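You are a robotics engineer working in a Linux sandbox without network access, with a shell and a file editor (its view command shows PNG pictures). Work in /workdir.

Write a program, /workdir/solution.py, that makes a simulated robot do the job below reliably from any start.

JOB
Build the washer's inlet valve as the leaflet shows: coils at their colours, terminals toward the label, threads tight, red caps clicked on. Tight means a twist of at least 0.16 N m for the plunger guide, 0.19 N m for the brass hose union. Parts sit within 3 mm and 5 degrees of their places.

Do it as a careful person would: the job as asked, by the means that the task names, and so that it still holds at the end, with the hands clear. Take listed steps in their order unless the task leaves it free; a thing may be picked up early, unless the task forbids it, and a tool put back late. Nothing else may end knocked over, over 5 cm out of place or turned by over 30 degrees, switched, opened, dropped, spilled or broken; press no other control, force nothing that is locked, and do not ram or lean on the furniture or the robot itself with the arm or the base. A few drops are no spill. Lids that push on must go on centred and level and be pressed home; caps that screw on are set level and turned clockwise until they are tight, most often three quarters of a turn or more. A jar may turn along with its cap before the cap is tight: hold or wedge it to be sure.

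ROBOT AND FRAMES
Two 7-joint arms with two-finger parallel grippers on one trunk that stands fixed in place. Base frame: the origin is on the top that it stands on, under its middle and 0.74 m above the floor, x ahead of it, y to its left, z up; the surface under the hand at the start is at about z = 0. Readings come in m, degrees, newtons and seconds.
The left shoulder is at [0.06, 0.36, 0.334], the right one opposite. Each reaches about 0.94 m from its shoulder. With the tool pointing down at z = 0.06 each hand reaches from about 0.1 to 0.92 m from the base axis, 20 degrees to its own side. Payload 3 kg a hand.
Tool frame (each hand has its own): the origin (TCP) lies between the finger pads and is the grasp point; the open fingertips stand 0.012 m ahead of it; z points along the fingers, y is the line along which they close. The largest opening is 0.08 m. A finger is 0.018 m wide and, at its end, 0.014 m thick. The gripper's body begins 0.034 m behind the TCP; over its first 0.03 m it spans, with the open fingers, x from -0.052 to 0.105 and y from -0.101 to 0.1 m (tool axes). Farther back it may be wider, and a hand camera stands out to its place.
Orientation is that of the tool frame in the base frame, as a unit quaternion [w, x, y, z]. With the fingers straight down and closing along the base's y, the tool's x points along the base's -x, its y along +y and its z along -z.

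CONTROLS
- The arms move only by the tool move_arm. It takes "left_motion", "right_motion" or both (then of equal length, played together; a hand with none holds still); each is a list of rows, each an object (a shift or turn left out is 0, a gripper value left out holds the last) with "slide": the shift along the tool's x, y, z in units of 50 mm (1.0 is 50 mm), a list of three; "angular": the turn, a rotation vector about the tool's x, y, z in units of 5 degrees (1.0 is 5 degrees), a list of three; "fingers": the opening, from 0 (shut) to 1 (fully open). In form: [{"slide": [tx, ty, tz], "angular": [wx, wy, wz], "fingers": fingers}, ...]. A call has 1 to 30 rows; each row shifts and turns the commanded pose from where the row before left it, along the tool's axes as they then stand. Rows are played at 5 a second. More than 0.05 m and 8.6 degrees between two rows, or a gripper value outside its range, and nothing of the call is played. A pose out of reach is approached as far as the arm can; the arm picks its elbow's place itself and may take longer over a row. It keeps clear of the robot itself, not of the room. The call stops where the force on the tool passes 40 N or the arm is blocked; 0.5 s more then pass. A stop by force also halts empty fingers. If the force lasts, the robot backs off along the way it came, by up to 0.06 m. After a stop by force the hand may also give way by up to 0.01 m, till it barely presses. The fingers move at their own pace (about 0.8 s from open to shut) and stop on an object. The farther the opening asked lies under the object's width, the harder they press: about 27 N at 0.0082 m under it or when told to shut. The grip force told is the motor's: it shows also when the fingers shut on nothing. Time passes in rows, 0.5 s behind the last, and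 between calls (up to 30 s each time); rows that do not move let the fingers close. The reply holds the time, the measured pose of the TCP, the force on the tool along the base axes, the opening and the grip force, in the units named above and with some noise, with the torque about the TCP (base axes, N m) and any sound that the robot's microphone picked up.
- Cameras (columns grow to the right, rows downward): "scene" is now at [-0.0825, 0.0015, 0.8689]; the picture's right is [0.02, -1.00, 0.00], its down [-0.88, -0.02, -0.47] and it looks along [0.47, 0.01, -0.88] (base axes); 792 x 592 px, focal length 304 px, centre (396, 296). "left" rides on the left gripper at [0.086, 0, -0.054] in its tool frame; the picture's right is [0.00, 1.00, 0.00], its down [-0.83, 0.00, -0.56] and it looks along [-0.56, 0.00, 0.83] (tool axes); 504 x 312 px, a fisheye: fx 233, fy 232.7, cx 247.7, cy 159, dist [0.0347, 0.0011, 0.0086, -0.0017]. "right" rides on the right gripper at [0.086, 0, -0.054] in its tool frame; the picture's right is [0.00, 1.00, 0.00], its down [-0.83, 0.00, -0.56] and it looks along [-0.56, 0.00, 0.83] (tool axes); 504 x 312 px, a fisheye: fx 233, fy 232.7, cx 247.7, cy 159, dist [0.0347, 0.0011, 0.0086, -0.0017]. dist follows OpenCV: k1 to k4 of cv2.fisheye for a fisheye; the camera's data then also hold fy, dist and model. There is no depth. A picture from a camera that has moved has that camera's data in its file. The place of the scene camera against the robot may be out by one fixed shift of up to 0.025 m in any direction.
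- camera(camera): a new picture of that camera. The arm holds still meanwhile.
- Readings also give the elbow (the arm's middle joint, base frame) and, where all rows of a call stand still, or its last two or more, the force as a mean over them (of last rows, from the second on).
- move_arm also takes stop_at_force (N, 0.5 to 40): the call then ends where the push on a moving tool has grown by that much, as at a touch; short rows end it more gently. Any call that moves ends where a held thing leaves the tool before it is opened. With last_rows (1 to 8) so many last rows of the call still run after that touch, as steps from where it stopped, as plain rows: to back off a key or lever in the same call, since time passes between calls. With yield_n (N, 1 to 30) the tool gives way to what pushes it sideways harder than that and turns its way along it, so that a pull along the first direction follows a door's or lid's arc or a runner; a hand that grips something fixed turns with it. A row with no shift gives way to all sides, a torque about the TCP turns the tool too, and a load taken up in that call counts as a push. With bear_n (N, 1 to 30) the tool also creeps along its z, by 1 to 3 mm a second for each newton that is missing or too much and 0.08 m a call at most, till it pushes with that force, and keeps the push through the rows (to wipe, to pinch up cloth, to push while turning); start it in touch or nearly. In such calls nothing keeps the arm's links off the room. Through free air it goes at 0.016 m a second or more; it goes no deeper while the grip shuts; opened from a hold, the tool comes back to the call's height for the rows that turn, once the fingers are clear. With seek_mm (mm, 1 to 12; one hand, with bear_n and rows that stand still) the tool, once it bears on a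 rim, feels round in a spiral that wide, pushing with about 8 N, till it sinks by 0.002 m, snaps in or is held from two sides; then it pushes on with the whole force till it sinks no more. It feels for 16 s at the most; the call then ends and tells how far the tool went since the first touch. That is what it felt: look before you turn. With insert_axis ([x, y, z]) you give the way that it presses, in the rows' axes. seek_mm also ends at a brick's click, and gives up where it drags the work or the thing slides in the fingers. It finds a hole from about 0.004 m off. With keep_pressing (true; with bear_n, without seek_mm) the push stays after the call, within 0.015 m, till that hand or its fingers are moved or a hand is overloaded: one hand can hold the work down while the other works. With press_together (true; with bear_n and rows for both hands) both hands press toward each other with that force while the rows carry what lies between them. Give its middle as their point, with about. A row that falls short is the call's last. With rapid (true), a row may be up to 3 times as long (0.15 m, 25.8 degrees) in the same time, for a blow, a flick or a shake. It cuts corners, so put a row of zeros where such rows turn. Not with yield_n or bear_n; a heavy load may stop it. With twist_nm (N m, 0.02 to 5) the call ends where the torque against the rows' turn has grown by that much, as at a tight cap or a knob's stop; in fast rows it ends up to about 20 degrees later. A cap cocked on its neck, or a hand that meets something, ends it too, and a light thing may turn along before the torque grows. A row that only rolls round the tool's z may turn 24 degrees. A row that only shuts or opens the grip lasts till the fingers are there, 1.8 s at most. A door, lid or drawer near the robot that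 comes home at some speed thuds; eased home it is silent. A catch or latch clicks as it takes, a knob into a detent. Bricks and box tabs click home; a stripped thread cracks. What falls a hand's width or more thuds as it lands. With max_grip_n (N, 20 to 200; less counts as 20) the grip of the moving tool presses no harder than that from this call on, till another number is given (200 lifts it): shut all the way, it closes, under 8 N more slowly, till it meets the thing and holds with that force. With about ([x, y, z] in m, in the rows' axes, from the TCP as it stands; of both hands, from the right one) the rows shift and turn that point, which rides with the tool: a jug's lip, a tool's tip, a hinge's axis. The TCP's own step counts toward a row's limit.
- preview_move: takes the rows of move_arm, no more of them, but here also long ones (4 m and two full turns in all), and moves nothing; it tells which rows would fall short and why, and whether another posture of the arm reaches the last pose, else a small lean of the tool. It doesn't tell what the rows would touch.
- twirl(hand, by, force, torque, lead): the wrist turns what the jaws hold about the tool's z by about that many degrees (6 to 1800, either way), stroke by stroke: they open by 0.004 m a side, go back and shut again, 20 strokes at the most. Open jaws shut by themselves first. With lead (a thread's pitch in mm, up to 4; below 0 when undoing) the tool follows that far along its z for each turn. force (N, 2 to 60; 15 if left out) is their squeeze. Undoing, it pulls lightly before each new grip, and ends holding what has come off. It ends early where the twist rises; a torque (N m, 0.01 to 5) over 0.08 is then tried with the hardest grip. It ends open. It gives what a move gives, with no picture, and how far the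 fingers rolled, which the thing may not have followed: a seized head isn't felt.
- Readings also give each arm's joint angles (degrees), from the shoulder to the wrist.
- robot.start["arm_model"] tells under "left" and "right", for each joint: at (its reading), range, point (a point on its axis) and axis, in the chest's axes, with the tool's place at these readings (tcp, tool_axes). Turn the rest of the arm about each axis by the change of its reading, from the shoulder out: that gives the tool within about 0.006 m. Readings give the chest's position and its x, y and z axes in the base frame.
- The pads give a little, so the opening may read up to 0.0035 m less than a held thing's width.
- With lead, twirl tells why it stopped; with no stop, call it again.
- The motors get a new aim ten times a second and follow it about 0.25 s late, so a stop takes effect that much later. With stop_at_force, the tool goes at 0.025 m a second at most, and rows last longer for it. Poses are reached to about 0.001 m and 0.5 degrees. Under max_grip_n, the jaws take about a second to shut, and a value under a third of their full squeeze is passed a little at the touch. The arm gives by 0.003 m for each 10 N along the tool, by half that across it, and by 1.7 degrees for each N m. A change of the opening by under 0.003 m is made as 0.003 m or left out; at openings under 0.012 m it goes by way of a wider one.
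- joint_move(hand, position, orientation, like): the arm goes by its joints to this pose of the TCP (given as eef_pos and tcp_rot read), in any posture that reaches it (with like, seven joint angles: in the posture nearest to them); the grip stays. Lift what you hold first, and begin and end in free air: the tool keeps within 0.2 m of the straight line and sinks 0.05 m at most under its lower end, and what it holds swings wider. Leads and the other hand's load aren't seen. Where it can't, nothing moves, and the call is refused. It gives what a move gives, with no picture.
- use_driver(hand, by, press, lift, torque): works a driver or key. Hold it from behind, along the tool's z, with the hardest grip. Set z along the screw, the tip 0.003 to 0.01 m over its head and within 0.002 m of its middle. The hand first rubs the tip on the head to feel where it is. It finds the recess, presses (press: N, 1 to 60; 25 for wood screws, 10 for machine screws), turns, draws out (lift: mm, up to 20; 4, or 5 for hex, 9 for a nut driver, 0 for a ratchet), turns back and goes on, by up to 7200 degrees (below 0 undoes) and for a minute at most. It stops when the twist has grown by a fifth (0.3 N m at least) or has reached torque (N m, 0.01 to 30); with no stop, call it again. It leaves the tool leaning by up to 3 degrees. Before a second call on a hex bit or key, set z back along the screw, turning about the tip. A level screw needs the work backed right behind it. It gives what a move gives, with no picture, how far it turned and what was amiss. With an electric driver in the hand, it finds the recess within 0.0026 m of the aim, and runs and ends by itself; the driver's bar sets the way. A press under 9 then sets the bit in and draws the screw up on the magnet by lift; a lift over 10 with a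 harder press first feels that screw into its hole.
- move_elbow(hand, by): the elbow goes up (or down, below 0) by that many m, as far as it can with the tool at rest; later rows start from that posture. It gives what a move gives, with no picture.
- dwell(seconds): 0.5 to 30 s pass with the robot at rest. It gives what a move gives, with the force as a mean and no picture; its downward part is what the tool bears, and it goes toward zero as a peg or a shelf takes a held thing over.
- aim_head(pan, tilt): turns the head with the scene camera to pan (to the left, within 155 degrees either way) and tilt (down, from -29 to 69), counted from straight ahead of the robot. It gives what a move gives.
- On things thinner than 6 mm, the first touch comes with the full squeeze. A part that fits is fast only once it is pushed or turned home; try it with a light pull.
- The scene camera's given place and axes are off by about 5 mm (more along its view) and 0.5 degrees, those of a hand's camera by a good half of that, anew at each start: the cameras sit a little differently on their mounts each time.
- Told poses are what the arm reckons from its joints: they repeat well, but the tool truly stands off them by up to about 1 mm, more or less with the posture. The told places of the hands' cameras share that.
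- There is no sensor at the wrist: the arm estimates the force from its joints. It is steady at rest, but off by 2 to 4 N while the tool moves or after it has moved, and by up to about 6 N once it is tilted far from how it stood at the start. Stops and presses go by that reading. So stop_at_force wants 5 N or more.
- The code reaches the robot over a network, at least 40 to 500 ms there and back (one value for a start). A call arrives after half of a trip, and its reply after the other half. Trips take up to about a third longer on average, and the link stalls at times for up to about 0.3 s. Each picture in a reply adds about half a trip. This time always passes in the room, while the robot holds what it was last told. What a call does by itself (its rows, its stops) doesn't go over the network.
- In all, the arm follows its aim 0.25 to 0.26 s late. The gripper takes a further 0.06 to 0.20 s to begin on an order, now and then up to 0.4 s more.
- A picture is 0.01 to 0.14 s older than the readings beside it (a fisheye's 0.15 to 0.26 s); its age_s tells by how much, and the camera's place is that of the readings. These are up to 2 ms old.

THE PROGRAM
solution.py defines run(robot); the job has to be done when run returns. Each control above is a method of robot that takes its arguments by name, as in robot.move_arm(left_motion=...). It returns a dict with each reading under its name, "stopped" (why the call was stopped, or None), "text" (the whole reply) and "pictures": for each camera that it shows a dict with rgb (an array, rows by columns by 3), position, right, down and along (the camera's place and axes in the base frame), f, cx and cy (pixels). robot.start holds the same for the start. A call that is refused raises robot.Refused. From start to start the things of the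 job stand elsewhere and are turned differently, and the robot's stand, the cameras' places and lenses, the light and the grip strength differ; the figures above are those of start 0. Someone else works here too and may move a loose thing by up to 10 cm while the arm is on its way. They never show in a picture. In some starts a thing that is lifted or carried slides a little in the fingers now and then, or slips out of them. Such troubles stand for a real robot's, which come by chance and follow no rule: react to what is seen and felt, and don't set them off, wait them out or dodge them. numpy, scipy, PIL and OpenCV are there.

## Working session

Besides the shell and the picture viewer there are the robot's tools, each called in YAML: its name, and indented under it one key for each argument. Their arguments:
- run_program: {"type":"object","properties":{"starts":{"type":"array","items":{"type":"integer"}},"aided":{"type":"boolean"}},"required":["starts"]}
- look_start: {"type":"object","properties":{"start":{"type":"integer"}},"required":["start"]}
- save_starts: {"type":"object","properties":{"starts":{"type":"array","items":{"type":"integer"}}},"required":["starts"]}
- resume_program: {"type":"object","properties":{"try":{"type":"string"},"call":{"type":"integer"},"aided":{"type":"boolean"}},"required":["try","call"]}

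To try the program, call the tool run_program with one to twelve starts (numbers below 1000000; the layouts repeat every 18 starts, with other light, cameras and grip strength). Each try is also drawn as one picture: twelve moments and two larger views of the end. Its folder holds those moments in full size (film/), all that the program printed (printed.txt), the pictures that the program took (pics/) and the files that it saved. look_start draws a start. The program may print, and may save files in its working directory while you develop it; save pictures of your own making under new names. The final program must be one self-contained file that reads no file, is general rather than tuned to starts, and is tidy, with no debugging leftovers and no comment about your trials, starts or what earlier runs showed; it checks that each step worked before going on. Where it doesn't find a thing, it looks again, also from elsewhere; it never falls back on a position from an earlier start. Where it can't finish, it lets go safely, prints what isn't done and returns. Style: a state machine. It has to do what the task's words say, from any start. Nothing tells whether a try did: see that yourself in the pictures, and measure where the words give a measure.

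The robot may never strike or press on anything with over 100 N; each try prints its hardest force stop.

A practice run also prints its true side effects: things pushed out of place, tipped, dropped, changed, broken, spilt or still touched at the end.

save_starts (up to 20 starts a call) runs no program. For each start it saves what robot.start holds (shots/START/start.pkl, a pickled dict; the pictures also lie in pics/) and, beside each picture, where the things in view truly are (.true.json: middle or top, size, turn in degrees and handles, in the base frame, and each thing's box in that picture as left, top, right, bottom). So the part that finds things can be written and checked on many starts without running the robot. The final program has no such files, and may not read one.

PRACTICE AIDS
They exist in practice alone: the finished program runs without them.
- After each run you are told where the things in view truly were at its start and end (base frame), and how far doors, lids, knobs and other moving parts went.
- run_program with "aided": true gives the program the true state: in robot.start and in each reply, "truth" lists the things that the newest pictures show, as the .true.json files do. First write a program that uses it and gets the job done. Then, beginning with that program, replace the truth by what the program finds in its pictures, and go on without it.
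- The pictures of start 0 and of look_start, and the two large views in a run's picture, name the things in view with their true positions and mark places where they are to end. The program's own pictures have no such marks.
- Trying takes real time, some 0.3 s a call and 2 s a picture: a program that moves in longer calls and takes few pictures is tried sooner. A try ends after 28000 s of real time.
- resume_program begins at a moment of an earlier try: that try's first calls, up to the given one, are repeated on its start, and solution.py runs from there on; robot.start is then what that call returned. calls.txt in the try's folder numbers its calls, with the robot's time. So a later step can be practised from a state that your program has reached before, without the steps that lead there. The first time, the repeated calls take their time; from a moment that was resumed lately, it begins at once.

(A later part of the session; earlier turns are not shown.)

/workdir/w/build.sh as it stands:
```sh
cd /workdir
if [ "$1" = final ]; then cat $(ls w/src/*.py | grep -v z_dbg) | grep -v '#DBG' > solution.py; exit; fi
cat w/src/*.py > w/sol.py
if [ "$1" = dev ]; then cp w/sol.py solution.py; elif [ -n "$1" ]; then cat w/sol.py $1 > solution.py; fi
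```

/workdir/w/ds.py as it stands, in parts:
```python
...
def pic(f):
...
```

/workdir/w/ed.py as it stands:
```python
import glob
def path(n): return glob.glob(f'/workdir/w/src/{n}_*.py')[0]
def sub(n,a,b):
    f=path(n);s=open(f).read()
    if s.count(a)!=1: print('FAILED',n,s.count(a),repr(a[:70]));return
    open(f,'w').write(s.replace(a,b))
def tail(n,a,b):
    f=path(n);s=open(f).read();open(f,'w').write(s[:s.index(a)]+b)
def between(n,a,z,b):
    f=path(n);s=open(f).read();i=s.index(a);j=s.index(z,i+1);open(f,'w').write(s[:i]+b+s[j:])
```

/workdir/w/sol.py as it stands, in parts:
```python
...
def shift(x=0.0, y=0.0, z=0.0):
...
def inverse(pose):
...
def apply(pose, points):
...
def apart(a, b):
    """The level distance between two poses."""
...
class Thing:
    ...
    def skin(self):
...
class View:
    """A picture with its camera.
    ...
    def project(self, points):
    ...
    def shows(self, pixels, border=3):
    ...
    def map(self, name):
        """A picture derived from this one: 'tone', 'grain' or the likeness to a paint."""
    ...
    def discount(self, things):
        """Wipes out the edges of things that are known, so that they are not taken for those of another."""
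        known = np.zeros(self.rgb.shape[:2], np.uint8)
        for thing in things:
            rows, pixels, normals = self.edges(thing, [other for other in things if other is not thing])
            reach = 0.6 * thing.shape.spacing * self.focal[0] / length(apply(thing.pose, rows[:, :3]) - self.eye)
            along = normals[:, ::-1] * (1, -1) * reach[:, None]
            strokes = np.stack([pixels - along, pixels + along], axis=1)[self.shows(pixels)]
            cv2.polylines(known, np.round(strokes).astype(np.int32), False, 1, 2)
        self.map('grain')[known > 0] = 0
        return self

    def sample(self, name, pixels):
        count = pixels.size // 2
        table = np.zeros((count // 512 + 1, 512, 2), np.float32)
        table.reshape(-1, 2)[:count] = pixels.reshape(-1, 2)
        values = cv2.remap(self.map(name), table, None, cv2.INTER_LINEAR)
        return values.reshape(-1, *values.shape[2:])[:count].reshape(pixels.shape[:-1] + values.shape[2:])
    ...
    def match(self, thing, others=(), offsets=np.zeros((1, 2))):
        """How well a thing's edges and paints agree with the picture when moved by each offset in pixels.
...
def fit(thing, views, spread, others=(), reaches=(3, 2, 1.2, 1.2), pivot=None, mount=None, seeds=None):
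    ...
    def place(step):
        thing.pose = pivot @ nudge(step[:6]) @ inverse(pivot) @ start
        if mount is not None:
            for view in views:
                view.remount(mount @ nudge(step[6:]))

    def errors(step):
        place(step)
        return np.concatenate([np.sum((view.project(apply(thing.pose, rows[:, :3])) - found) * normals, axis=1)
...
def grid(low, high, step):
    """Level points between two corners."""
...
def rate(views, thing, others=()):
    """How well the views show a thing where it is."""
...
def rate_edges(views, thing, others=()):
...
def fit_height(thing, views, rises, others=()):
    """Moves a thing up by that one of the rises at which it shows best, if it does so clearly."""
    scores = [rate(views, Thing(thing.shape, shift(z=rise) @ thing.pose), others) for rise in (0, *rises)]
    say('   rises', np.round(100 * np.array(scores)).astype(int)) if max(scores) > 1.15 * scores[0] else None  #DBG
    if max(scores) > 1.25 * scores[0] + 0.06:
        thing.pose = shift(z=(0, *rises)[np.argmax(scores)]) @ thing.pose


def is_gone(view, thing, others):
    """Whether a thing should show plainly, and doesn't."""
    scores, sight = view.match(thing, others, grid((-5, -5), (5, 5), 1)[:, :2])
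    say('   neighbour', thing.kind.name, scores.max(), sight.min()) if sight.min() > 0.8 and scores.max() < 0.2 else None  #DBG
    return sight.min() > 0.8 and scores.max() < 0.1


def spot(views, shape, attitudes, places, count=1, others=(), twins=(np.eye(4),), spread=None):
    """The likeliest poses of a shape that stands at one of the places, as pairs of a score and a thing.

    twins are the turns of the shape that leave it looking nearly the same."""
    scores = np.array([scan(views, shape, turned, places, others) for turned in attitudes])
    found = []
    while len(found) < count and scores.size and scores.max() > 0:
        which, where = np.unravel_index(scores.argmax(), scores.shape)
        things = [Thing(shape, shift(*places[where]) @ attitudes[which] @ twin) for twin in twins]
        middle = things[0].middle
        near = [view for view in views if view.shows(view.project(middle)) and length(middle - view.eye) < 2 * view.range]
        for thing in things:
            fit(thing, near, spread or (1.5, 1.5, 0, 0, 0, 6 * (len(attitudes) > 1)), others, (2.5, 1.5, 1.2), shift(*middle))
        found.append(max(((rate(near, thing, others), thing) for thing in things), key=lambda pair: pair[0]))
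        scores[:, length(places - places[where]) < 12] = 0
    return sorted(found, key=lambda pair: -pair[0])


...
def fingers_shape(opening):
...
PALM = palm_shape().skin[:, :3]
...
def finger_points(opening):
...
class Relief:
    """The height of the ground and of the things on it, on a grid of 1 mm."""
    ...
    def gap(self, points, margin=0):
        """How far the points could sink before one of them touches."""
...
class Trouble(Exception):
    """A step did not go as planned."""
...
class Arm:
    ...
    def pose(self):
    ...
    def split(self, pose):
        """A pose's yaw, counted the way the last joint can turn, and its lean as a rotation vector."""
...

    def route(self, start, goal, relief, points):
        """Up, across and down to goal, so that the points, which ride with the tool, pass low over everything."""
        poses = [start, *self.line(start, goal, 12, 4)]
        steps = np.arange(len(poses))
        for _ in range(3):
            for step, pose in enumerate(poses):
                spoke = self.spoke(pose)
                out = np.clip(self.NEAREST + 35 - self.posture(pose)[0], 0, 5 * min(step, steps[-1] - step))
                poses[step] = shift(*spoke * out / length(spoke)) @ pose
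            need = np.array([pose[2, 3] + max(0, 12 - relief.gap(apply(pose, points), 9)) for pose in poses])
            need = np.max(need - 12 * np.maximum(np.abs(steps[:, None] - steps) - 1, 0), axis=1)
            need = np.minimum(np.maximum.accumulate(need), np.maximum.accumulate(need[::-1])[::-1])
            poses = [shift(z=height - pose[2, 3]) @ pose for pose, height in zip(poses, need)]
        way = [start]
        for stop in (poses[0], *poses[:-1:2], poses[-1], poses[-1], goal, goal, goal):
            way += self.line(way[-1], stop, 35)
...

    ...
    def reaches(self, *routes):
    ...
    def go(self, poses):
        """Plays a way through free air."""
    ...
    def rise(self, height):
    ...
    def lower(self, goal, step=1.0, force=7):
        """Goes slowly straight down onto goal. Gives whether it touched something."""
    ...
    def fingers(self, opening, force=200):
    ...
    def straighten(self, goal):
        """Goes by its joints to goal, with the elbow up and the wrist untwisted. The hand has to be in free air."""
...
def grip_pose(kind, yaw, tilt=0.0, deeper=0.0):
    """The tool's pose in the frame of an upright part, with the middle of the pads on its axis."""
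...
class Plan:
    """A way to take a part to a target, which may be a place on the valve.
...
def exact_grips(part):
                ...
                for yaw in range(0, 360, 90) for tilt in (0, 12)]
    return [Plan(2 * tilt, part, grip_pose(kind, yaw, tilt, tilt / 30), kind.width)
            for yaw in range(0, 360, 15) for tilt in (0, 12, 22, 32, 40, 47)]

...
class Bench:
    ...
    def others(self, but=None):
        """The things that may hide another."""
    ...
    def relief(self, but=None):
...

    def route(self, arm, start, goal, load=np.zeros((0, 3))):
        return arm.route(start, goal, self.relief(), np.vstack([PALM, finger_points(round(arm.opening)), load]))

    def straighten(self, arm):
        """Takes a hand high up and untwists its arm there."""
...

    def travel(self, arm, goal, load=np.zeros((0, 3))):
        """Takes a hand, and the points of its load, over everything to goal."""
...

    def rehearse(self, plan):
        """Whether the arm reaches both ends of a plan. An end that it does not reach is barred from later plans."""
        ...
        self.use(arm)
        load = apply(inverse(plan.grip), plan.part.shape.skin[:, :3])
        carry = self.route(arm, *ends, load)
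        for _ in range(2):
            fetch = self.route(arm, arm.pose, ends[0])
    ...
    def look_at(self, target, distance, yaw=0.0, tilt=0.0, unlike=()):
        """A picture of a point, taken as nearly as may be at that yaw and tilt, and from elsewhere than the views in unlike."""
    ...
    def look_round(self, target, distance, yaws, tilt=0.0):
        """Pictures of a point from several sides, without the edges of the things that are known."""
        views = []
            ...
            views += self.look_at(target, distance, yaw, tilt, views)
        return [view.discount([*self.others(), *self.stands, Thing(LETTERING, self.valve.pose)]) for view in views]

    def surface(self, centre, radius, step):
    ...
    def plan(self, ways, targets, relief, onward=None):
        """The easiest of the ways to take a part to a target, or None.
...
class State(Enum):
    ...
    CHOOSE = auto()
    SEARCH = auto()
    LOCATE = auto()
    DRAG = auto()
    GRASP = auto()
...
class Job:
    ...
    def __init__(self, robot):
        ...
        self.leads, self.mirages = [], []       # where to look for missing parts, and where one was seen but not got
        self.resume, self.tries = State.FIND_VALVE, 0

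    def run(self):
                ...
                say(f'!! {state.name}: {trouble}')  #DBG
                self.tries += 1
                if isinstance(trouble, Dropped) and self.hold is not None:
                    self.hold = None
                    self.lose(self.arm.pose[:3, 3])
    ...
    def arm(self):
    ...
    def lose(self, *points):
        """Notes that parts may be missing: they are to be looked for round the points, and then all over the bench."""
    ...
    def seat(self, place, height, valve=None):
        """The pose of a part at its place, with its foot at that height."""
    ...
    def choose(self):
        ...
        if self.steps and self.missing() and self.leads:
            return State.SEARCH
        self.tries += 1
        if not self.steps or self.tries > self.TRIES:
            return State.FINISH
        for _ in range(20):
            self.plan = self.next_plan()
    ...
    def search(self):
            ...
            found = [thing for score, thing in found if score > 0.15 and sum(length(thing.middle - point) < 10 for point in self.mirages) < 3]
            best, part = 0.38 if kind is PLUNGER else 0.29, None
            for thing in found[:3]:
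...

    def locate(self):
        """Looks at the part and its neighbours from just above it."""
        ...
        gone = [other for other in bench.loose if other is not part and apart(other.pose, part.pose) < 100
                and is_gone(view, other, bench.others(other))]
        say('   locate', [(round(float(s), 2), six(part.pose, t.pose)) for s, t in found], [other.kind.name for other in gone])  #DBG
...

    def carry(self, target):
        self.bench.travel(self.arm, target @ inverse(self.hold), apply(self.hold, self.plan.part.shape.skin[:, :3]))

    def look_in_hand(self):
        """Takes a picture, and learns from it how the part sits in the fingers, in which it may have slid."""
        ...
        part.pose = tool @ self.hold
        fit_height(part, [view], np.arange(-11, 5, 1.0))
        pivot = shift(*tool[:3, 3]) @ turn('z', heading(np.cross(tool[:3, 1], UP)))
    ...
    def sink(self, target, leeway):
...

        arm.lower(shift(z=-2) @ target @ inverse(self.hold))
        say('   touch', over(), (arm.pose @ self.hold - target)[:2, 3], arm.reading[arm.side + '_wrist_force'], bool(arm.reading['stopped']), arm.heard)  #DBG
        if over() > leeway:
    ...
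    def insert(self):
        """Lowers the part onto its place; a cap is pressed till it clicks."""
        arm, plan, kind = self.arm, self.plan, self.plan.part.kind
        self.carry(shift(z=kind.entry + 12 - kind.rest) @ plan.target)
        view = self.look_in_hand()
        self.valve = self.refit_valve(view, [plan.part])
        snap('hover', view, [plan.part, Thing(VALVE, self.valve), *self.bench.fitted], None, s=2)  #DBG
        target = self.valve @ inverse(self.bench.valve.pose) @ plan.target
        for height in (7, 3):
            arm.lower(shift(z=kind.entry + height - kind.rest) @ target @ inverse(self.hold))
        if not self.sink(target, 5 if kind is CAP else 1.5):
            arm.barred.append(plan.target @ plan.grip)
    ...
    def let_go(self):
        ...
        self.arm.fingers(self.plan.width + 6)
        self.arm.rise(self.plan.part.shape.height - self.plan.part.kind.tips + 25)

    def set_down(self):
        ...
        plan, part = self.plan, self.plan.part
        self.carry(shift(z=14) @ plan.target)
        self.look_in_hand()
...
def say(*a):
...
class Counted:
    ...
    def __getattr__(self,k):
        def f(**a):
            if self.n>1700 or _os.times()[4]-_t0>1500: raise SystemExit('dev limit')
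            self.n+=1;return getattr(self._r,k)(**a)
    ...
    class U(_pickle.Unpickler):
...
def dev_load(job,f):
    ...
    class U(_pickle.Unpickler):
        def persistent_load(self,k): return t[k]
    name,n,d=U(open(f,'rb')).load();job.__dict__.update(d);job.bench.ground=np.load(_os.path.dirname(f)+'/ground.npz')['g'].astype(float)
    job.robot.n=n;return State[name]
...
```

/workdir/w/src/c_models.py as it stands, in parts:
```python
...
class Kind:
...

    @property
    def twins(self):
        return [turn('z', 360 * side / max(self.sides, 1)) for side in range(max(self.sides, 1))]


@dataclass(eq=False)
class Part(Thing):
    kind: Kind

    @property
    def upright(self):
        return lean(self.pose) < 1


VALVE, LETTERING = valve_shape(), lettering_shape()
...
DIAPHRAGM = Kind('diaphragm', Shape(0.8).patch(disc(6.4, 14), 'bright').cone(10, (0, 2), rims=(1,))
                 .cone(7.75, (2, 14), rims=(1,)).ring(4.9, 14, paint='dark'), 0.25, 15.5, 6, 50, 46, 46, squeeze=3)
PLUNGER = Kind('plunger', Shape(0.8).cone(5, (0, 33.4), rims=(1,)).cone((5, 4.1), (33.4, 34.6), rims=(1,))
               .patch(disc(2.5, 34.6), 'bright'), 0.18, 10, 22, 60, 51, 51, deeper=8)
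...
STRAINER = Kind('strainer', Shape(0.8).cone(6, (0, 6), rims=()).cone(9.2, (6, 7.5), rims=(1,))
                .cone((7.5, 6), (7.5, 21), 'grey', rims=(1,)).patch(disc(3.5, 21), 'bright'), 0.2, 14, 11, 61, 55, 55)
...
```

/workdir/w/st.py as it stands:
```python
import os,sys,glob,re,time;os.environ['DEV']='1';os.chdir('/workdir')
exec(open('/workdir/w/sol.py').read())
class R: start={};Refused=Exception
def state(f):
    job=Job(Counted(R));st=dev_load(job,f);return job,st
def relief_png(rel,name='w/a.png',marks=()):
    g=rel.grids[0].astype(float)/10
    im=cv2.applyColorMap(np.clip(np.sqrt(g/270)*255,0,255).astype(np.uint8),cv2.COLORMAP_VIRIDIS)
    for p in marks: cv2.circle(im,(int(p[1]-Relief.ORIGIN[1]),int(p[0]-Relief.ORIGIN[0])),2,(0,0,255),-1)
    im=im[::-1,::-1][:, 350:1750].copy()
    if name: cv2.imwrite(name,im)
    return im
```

View /workdir/w/a.png

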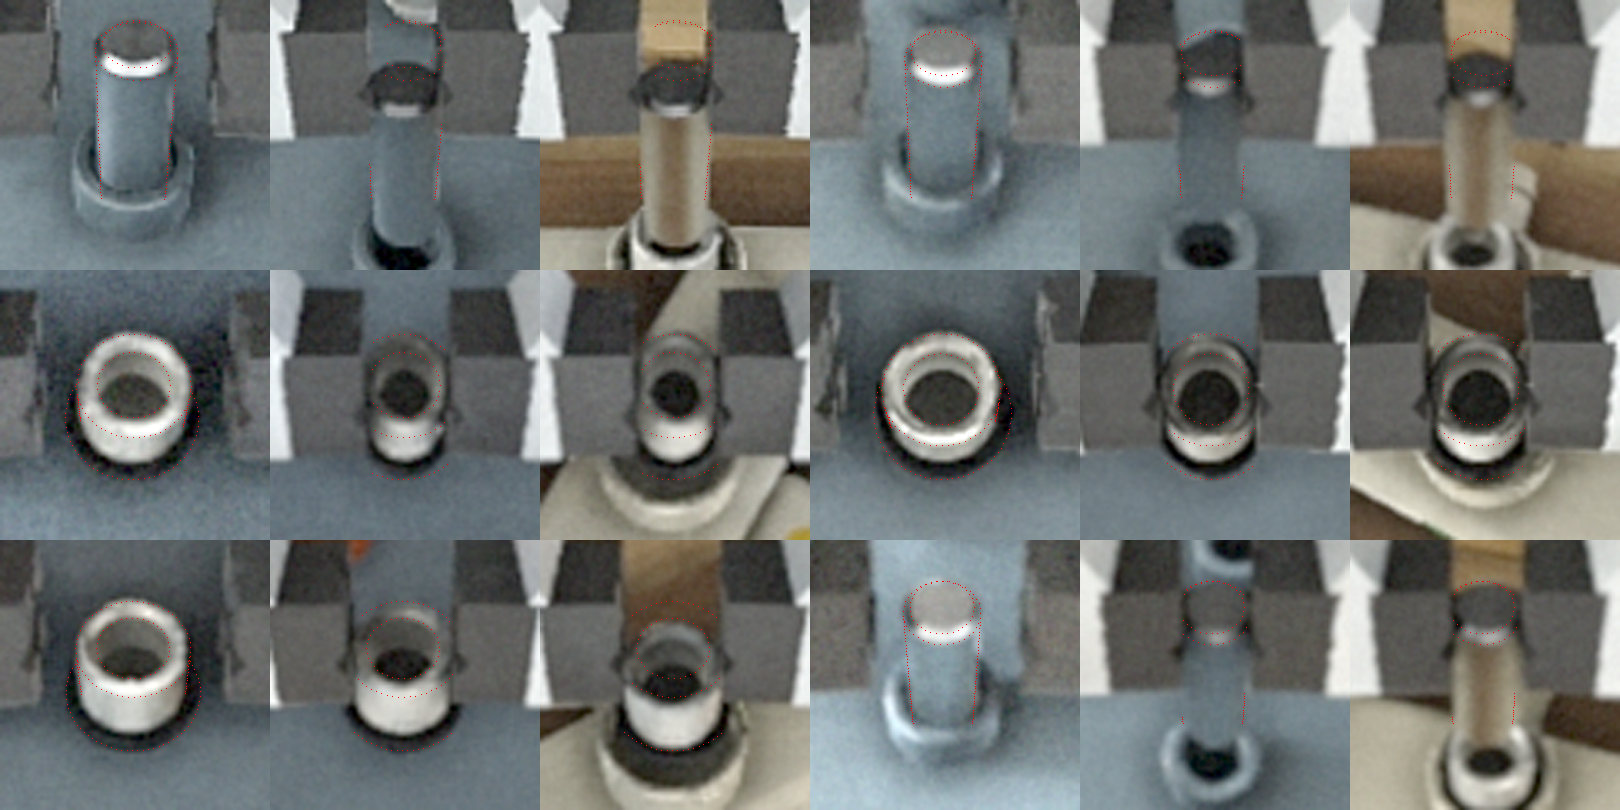

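```bash
cd /workdir/w; python3 - <<'E'
from ed import *
sub('d',"""    scores = [rate(views, Thing(thing.shape, shift(z=rise) @ thing.pose), others) for rise in (0, *rises)]
""","""    moved = [Thing(thing.shape, shift(z=rise) @ thing.pose) for rise in (0, *rises)]
    scores = [rate(views, guess, others) + rate_edges(views, guess, others) for guess in moved]
""")
sub('d',"""    if max(scores) > 1.25 * scores[0] + 0.06:
        thing.pose = shift(z=(0, *rises)[np.argmax(scores)]) @ thing.pose
""","""    if max(scores) > 1.25 * scores[0] + 0.1:
        thing.pose = moved[np.argmax(scores)].pose
""")
sub('f','''    def route(self, start, goal, relief, points):
        """Up, across and down to goal, so that the points, which ride with the tool, pass low over everything."""''',
'''    def route(self, start, goal, relief, points, clearance):
        """Up, across and down to goal, so that the points, which ride with the tool, pass so high over everything."""''')
sub('f',"max(0, 12 - relief.gap(apply(pose, points), 9))","max(0, clearance - relief.gap(apply(pose, points), 9))")
sub('h','''    @property
    def true(self):''','''    @property
    def overlap(self):
        """How far the part can slide before it leaves the fingers."""
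        x, _, z = apply(inverse(self.grip), self.part.shape.skin[:, :3]).T
        return 12 - z[np.abs(x) < 10].min(initial=12)

    @property
    def clearance(self):
        """How high over everything the part is carried."""
        return max(12, self.overlap + 3)

    @property
    def true(self):''')
sub('h',"""    return [Plan(2 * tilt, part, grip_pose(kind, yaw, tilt, tilt / 30), kind.width)
            for yaw in range(0, 360, 15) for tilt in (0, 12, 22, 32, 40, 47)]""",
"""    return [Plan(2 * tilt + 5 * (kind.deeper - deeper), part, grip_pose(kind, yaw, tilt, deeper + tilt / 30), kind.width)
            for yaw in range(0, 360, 15) for tilt in (0, 12, 22, 32, 40, 47) for deeper in {0, kind.deeper}]""")
sub('h',"""    def route(self, arm, start, goal, load=np.zeros((0, 3))):
        return arm.route(start, goal, self.relief(), np.vstack([PALM, finger_points(round(arm.opening)), load]))
""","""    def route(self, arm, start, goal, plan=None):
        \"\"\"The way of a hand over everything, with the part of a plan in it.\"\"\"
        load = [apply(inverse(plan.grip), plan.part.shape.skin[:, :3])] if plan else []
        points = np.vstack([PALM, finger_points(round(arm.opening)), *load])
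        return arm.route(start, goal, self.relief(), points, plan.clearance if plan else 12)
""")
between('h',"    def travel(self","    def rehearse",'''    def travel(self, arm, goal, plan=None):
        if not arm.reaches(self.route(arm, arm.pose, goal, plan)):
            if arm.crooked:
                self.straighten(arm)
            if not arm.reaches(self.route(arm, arm.pose, goal, plan)):
                arm.barred.append(goal)
                raise Trouble(f'the {arm.side} hand does not reach there')
        arm.go(self.route(arm, arm.pose, goal, plan))

''')
sub('h',"""        load = apply(inverse(plan.grip), plan.part.shape.skin[:, :3])
        carry = self.route(arm, *ends, load)
""","""        carry = self.route(arm, *ends, plan)
""")
sub('i','''    def carry(self, target):
        self.bench.travel(self.arm, target @ inverse(self.hold), apply(self.hold, self.plan.part.shape.skin[:, :3]))
''','''    @property
    def slid(self):
        """How far the part has sunk in the fingers."""
        return (self.arm.pose @ (inverse(self.plan.grip) - self.hold))[2, 3]

    def carry(self, target):
        """Takes the part to where it is clear over target, even if it slides on the way."""
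        self.bench.travel(self.arm, shift(z=max(self.plan.clearance - self.slid, 12)) @ target @ inverse(self.hold), self.plan)
''')
sub('i',"fit_height(part, [view], np.arange(-11, 5, 1.0))","fit_height(part, [view], self.slid + np.arange(3, -self.plan.overlap - 1, -1))")
sub('i',"""        arm.lower(shift(z=-2) @ target @ inverse(self.hold))
        say('   touch'""","""        arm.lower(shift(z=-2 - max(self.slid, 0)) @ target @ inverse(self.hold))
        say('   touch'""")
sub('i',"""        self.carry(shift(z=kind.entry + 12 - kind.rest) @ plan.target)
        view = self.look_in_hand()
""","""        self.carry(shift(z=kind.entry - kind.rest) @ plan.target)
        view = self.look_in_hand()
        if kind not in (DIAPHRAGM, PLUNGER) and rate_edges([view], plan.part) < 0.25:
            raise Trouble(f'the {kind.name} sits askew in the fingers')
""")
sub('i',"""        for height in (7, 3):
            arm.lower(shift(z=kind.entry + height - kind.rest) @ target @ inverse(self.hold))
""","""        for height, step in ((7, 2.5), (3, 1)):
            arm.lower(shift(z=kind.entry + height - kind.rest) @ target @ inverse(self.hold), step)
""")
sub('i',"self.arm.rise(self.plan.part.shape.height - self.plan.part.kind.tips + 25)","self.arm.rise(self.plan.overlap + 25)")
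sub('i',"self.carry(shift(z=14) @ plan.target)","self.carry(shift(z=2) @ plan.target)")
E
bash build.sh; cd ..; cat > w/t49.py <<'E'
__name__='x';exec(open('/workdir/w/ds.py').read())
out=collections.defaultdict(list)
for d in pickle.load(open('w/ds.pkl','rb')):
    if not d['check'] or d['kind'] not in('diaphragm','plunger','plunger guide','strainer','hose union','flow limiter'): continue
    n=min(m for m in (int(f.split('_')[-1][:-4]) for f in glob.glob(f"runs/{d['run']}/st_*")) if m>d['n'])
    j,_=state(f"runs/{d['run']}/st_{n}.pkl");b=j.bench
    if not b.fitted or apart(d['target'],b.valve.pose)>110: continue
    p=pic(d['check']);tool=View(p).told@inverse(d['cam']);v=View(p,d['mount'],d['white'],[Thing(fingers_shape(60),tool)])
    extra=[Thing(j.plan.part.kind.shape,j.plan.target)] if d['kind'] in('plunger guide','hose union') else []
    cands=[(1,t) for t in b.fitted if t.kind in(DIAPHRAGM,PLUNGER,STRAINER) and not any(apart(t.pose,u.pose)<3 and u.pose[2,3]!=t.pose[2,3] and u.skin[:,2].max()>t.skin[:,2].max() for u in b.fitted+extra)]
    cands+=[(0,Part(pl.shape,j.seat(pl,pl.kind.home),pl.kind)) for pl in j.steps[0] if pl.kind in(DIAPHRAGM,PLUNGER,STRAINER)] if j.steps else []
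    for there,t in cands:
        sc,sight=v.match(Thing(t.kind.shape.bare,t.pose),b.others(t)+extra,grid((-2,-2),(2,2),1)[:,:2]);sp,_=v.match(t,b.others(t)+extra,grid((-2,-2),(2,2),1)[:,:2])
        out[t.kind.name,there].append((sight.min(),sc.max(),sp.max()))
for k,v in sorted(out.items()):
    v=np.array(v);w=v[v[:,0]>0.5];print(k,len(v),len(w),'sight',np.percentile(v[:,0],[10,50,90]).round(2).tolist(),'edge',np.percentile(w[:,1],[0,5,50,95,100]).round(2).tolist(),'paint',np.percentile(w[:,2],[0,5,50,95,100]).round(2).tolist())
E
python3 w/t49.py
```

```text
('diaphragm', 0) 42 19 sight [0.0, 0.38, 0.67] edge [0.05, 0.05, 0.28, 0.46, 0.51] paint [0.01, 0.02, 0.05, 0.08, 0.1]
('diaphragm', 1) 122 88 sight [0.0, 0.66, 0.67] edge [0.04, 0.75, 0.85, 0.96, 0.96] paint [0.01, 0.72, 0.84, 0.96, 0.96]
('plunger', 0) 80 57 sight [0.0, 0.86, 0.86] edge [0.0, 0.0, 0.09, 0.74, 0.86] paint [0.0, 0.0, 0.01, 0.32, 0.33]
('plunger', 1) 106 100 sight [0.68, 0.86, 0.86] edge [0.35, 0.48, 0.63, 0.73, 0.79] paint [0.23, 0.34, 0.59, 0.72, 0.77]
('strainer', 0) 9 9 sight [1.0, 1.0, 1.0] edge [0.28, 0.29, 0.36, 0.38, 0.38] paint [0.03, 0.03, 0.04, 0.06, 0.06]
('strainer', 1) 9 9 sight [1.0, 1.0, 1.0] edge [0.44, 0.44, 0.55, 0.66, 0.71] paint [0.22, 0.24, 0.33, 0.4, 0.41]
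```

```bash
cd /workdir/w; python3 - <<'E'
from ed import *
between('d',"def is_gone(","def spot(",'''def is_gone(view, thing, others, reach, share):
    """Whether more than that share of a thing should show, and it doesn't within reach pixels."""
    scores, sight = view.match(thing, others, grid((-reach, -reach), (reach, reach), 1)[:, :2])
    say('   neighbour', thing.kind.name, scores.max(), sight.min()) if sight.min() > share and scores.max() < 0.2 else None  #DBG
    return sight.min() > share and scores.max() < 0.11


''')
sub('d',"""        self.map('grain')[known > 0] = 0
        return self
""","""        self.map('grain')[known > 0] = 0

    def ignore(self, points):
        \"\"\"Takes the picture to be blocked where the points show.\"\"\"
        pixels, blocked = self.project(points), np.zeros(self.rgb.shape[:2], np.uint8)
        blocked[tuple(np.round(pixels[self.shows(pixels, 0)]).astype(int).T[::-1])] = 1
        self.map('clear')[cv2.dilate(blocked, np.ones((5, 5))) > 0] = 0
""")
sub('h','''        """Pictures of a point from several sides, without the edges of the things that are known."""''',
'''        """Pictures of a point from several sides, without the things that are known and what lies beyond the free bench."""''')
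sub('h',"""        return [view.discount([*self.others(), *self.stands, Thing(LETTERING, self.valve.pose)]) for view in views]
""","""        for view in views:
            view.discount([*self.others(), *self.stands, Thing(LETTERING, self.valve.pose)])
            view.ignore(Relief.points(2)[self.ground[::2, ::2] > 0])
        return views
""")
sub('i',"is_gone(view, other, bench.others(other))]","is_gone(view, other, bench.others(other), 5, 0.8)]")
sub('i',"""    SEARCH = auto()
""","""    SEARCH = auto()
    INSPECT = auto()
""")
sub('i',"""        self.resume, self.tries = State.FIND_VALVE, 0
""","""        self.doubtful = False                   # whether a fitted part may have been knocked off
        self.resume, self.tries = State.FIND_VALVE, 0
""")
sub('i',"""                self.tries += 1
                if isinstance""","""                self.tries += 1
                self.doubtful |= state in (State.INSERT, State.CHECK, State.SET_DOWN, State.DRAG)
                if isinstance""")
sub('i',"""            return State.SEARCH
        self.tries += 1
""","""            return State.SEARCH
        if self.doubtful:
            return State.INSPECT
        self.tries += 1
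""")
sub('i','''    def locate(self):''','''    def inspect(self):
        """Looks whether the parts that stand open on the valve are still there. One that is not has to be fitted again."""
        bench, self.doubtful = self.bench, False
        for part in bench.fitted[::-1]:
            uppermost = [other for other in bench.fitted if apart(other.pose, part.pose) < 1][-1]
            if part is uppermost and part.kind in (DIAPHRAGM, PLUNGER, STRAINER):
                views = (view for yaw in (0, 70) for view in bench.look_at(part.middle, 130, yaw) or [None])
                if all(view and is_gone(view, part, bench.others(part), 3, 0.4) for view in views):
                    print(f'INSPECT: a {part.kind.name} has been knocked off')
                    say(f'!! INSPECT: a {part.kind.name} has been knocked off')  #DBG
                    bench.fitted.remove(part)
                    self.steps.insert(0, [Part(part.shape, inverse(bench.valve.pose) @ part.pose, part.kind)])
                    self.lose(part.middle)
        return State.CHOOSE

    def locate(self):''')
sub('i',"best, part = 0.38 if kind is PLUNGER else 0.29, None","best, part = 0.33 if kind is PLUNGER else 0.29, None")
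sub('z',"_t0>1500","_t0>7000")
sub('z',"name,n,d=U(open(f,'rb')).load();job.__dict__.update(d)","name,n,d=U(open(f,'rb')).load();job.__dict__.update(d)")
E
bash build.sh; cd ..; grep -n -E '^(\[|search|   confirm)' runs/051_start33/log.txt | cut -c1-130 | sed -n '12,60p'; grep camera runs/051_start33/calls.txt | awk '$1>340{printf $1" "}'
```

```text
111:[290]
112:search plunger [ 364.5 -499.1   51. ] 0.43@[ 403. -456.   18.]/90 0.15@[ 389. -460.   17.]/84 0.14@[ 393. -465.   27.]/2 0.13@
113:   confirm 0.40@[ 402.8 -456.6   17.9]/90 0.39@[ 402.8 -456.6   17.9]/90 0.05@[ 397.9 -459.4   28.4]/1 0.40@[ 402.9 -456.5   1
130:[342]
131:search plunger [ 459.7 -455.7   17.8] 0.40@[ 413. -458.   17.]/89 0.27@[ 416. -455.   26.]/3 0.25@[ 406. -468.   30.]/2 0.17@[
132:   confirm 0.36@[ 413.4 -457.9   17.9]/92 0.36@[ 413.4 -457.9   17.9]/88 0.01@[ 418.8 -457.    16.1]/4 0.35@[ 413.4 -457.8   1
133:   confirm 0.00@[ 417.6 -459.9   28.6]/4 0.00@[ 417.5 -459.9   28.6]/176 0.32@[ 412.9 -457.    17. ]/86 0.22@[ 414.4 -459.5   
134:   confirm 0.02@[ 408.2 -466.5   28.5]/3 0.03@[ 408.4 -466.7   30.4]/177 0.04@[ 401.3 -464.8   28.2]/2 0.13@[ 408.1 -464.1   1
135:[382]
136:search plunger [ 484.5 -499.5    0. ] 0.45@[ 413. -459.   29.]/5 0.41@[ 418. -451.   14.]/5 0.39@[ 413. -457.   17.]/90 0.23@[
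137:   confirm 0.06@[ 409.9 -464.3   29.2]/5 0.05@[ 409.9 -464.3   29.2]/175 0.06@[ 410.1 -457.1   28.9]/3 0.35@[ 412.9 -457.9   1
138:   confirm 0.01@[ 414.9 -454.1   28.7]/6 0.01@[ 414.8 -453.3   28.7]/176 0.11@[ 415.3 -447.8   13.6]/2 0.26@[ 414.4 -456.4   1
139:   confirm 0.35@[ 413.3 -458.    18. ]/91 0.36@[ 413.3 -458.    18. ]/89 0.01@[ 419.2 -457.6   16. ]/2 0.34@[ 413.2 -458.1   1
140:[419]
141:search plunger [ 485.1 -339.5    0. ] 0.15@[ 485. -460.    4.]/88 0.11@[ 521. -269.   18.]/1 0.10@[ 521. -385.    4.]/84 0.10@
142:   confirm 0.12@[ 484.4 -460.6    6.3]/85 0.12@[ 484.4 -460.6    6.3]/95 0.05@[ 485.9 -462.7   17.1]/0 0.16@[ 486.5 -459.4    
143:[437]
144:search plunger [ 324.5 -498.9    0. ] 0.37@[ 413. -458.   17.]/90 0.17@[ 403. -557.   48.]/2 0.10@[ 416. -467.   29.]/2 0.10@[
145:   confirm 0.34@[ 413.5 -458.1   18.2]/91 0.35@[ 413.5 -458.1   18.2]/89 0.01@[ 419.2 -457.8   16.4]/2 0.33@[ 413.5 -457.9   1
146:   confirm 0.00@[ 402.7 -561.2   48.3]/2 0.01@[ 402.8 -563.3   47.8]/176 0.02@[ 405.7 -552.1   48. ]/2 0.01@[ 402.7 -560.6   3
147:[468]
148:search plunger [ 325.1 -338.9    0. ] 0.20@[ 369. -447.   76.]/2 0.19@[ 225. -307.   17.]/90 0.19@[ 238. -309.   17.]/91 0.16@
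149:   confirm 0.09@[ 368.8 -450.2   76.2]/3 0.09@[ 368.8 -450.2   76.2]/177 0.09@[ 369.3 -450.6   75.1]/3 0.05@[ 367.  -448.9   6
150:   confirm 0.03@[ 227.1 -307.4   19.1]/89 0.03@[ 221.1 -306.5   18.5]/92 0.00@[ 227.5 -311.3   29.5]/2 0.06@[ 223.8 -304.    1
151:   confirm 0.06@[ 237.6 -306.7   17.7]/88 0.05@[ 240.8 -307.4   16.5]/90 0.02@[ 231.5 -309.2   29. ]/0 0.06@[ 237.6 -306.7   1
152:[506]
153:search plunger [ 484.  -659.5    0. ] 0.22@[ 520. -638.   17.]/4 0.19@[ 521. -657.   17.]/3 0.15@[ 521. -669.   17.]/3 0.13@[ 
154:   confirm 0.01@[ 518.4 -636.5   16.9]/3 0.01@[ 518.4 -636.5   17. ]/177 0.00@[ 523.2 -639.6   15.7]/1 0.20@[ 523.4 -640.8    
155:   confirm 0.01@[ 517.1 -651.9   17.7]/2 0.01@[ 517.1 -651.9   17.7]/178 0.02@[ 518.1 -658.2   16.8]/0 0.18@[ 524.4 -658.7    
158:   confirm 0.03@[ 517.7 -670.    16.5]/4 0.03@[ 517.7 -670.    16.5]/176 0.03@[ 523.3 -669.8   15.2]/5 0.24@[ 523.8 -667.     
159:[546]
160:search plunger [ 324.  -658.9    0. ] 0.17@[ 380. -558.   53.]/2 0.14@[ 375. -559.   66.]/5 0.09@[ 352. -590.   43.]/91 0.09@[
161:   confirm 0.03@[ 376.8 -558.    53.6]/2 0.04@[ 375.2 -557.9   67.3]/177 0.02@[ 377.  -556.6   52.9]/2 0.05@[ 375.3 -558.3   5
162:[566]
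163:search plunger [ 485.6 -179.5    0. ] 0.22@[ 523. -281.    5.]/85 0.17@[ 375. -192.   11.]/90 0.17@[ 521. -145.   17.]/4 0.16@
164:   confirm 0.18@[ 524.  -280.     5.5]/81 0.19@[ 525.5 -284.3    5.4]/95 0.18@[ 525.4 -284.3    3.2]/93 0.19@[ 523.4 -281.2   
165:   confirm 0.17@[ 374.6 -190.2    8.9]/89 0.16@[ 374.6 -190.2    8.9]/91 0.02@[ 376.2 -190.7   30.1]/1 0.17@[ 374.6 -190.5    
166:   confirm 0.38@[ 524.9 -144.4   15.3]/5 0.37@[ 524.8 -144.4   15.3]/176 0.41@[ 524.3 -144.5   16.3]/2 0.14@[ 523.1 -144.2    
171:[611]
176:[621]
181:[630]
183:[631]
346 349 352 356 359 362 366 369 372 376 379 382 386 389 392 395 398 401 404 407 410 413 416 419 422 425 428 431 434 437 441 445 448 452 455 458 462 465 468 472 476 479 482 485 488 491 494 497 500 503 506 510 513 516 519 522 525 528 531 534 537 540 546 550 553 556 560 563 566 569 572 575 578 581 584 587 591 594 597 600 603 608 618 627 
```

```bash
cd /workdir; ls; ls w; wc -l w/src/*.py; cat w/build.sh
```

```text
pics
runs
shots
solution.py
start0
w
a.png
b.png
ba0.py
build.sh
c.png
d.png
dev.py
drops.py
dry.py
ds.pkl
ds.py
e_fall.py
e_fall.txt
ed.py
geo.py
go.sh
lf0.png
lf1.png
lf2.png
lf_all.png
lg.sh
lib0.py
lib1.py
m.py
m1.txt
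m2.txt
mech.py
mock.py
mock2.py
mont.py
ov0.png
ov1.png
ov2.png
r_coil.py
r_data.py
r_drop.py
r_exp.py
r_full.py
r_go.py
r_res.py
r_servo.py
show.sh
sol.py
src
src_041
src_old
st.py
t1.py
t10.py
t11.py
t12.py
t13.py
t14.py
t2.py
t20.py
t21.py
t22.py
t3.py
t30.py
t31.py
t32.py
t33.py
t34.py
t35.py
t36.py
t37.py
t38.py
t39.py
t4.py
t40.py
t41.py
t42.py
t43.py
t44.py
t45.py
t46.py
t47.py
t48.py
t49.py
t5.py
t6.py
t7.py
t8.py
t9.py
    80 w/src/a_head.py
   164 w/src/b_shape.py
   144 w/src/c_models.py
   296 w/src/d_view.py
    86 w/src/e_room.py
   184 w/src/f_arm.py
   133 w/src/g_find.py
   380 w/src/h_bench.py
   568 w/src/i_job.py
    68 w/src/z_dbg.py
  2103 total
cd /workdir
if [ "$1" = final ]; then cat $(ls w/src/*.py | grep -v z_dbg) | grep -v '#DBG' > solution.py; exit; fi
cat w/src/*.py > w/sol.py
if [ "$1" = dev ]; then cp w/sol.py solution.py; elif [ -n "$1" ]; then cat w/sol.py $1 > solution.py; fi
```

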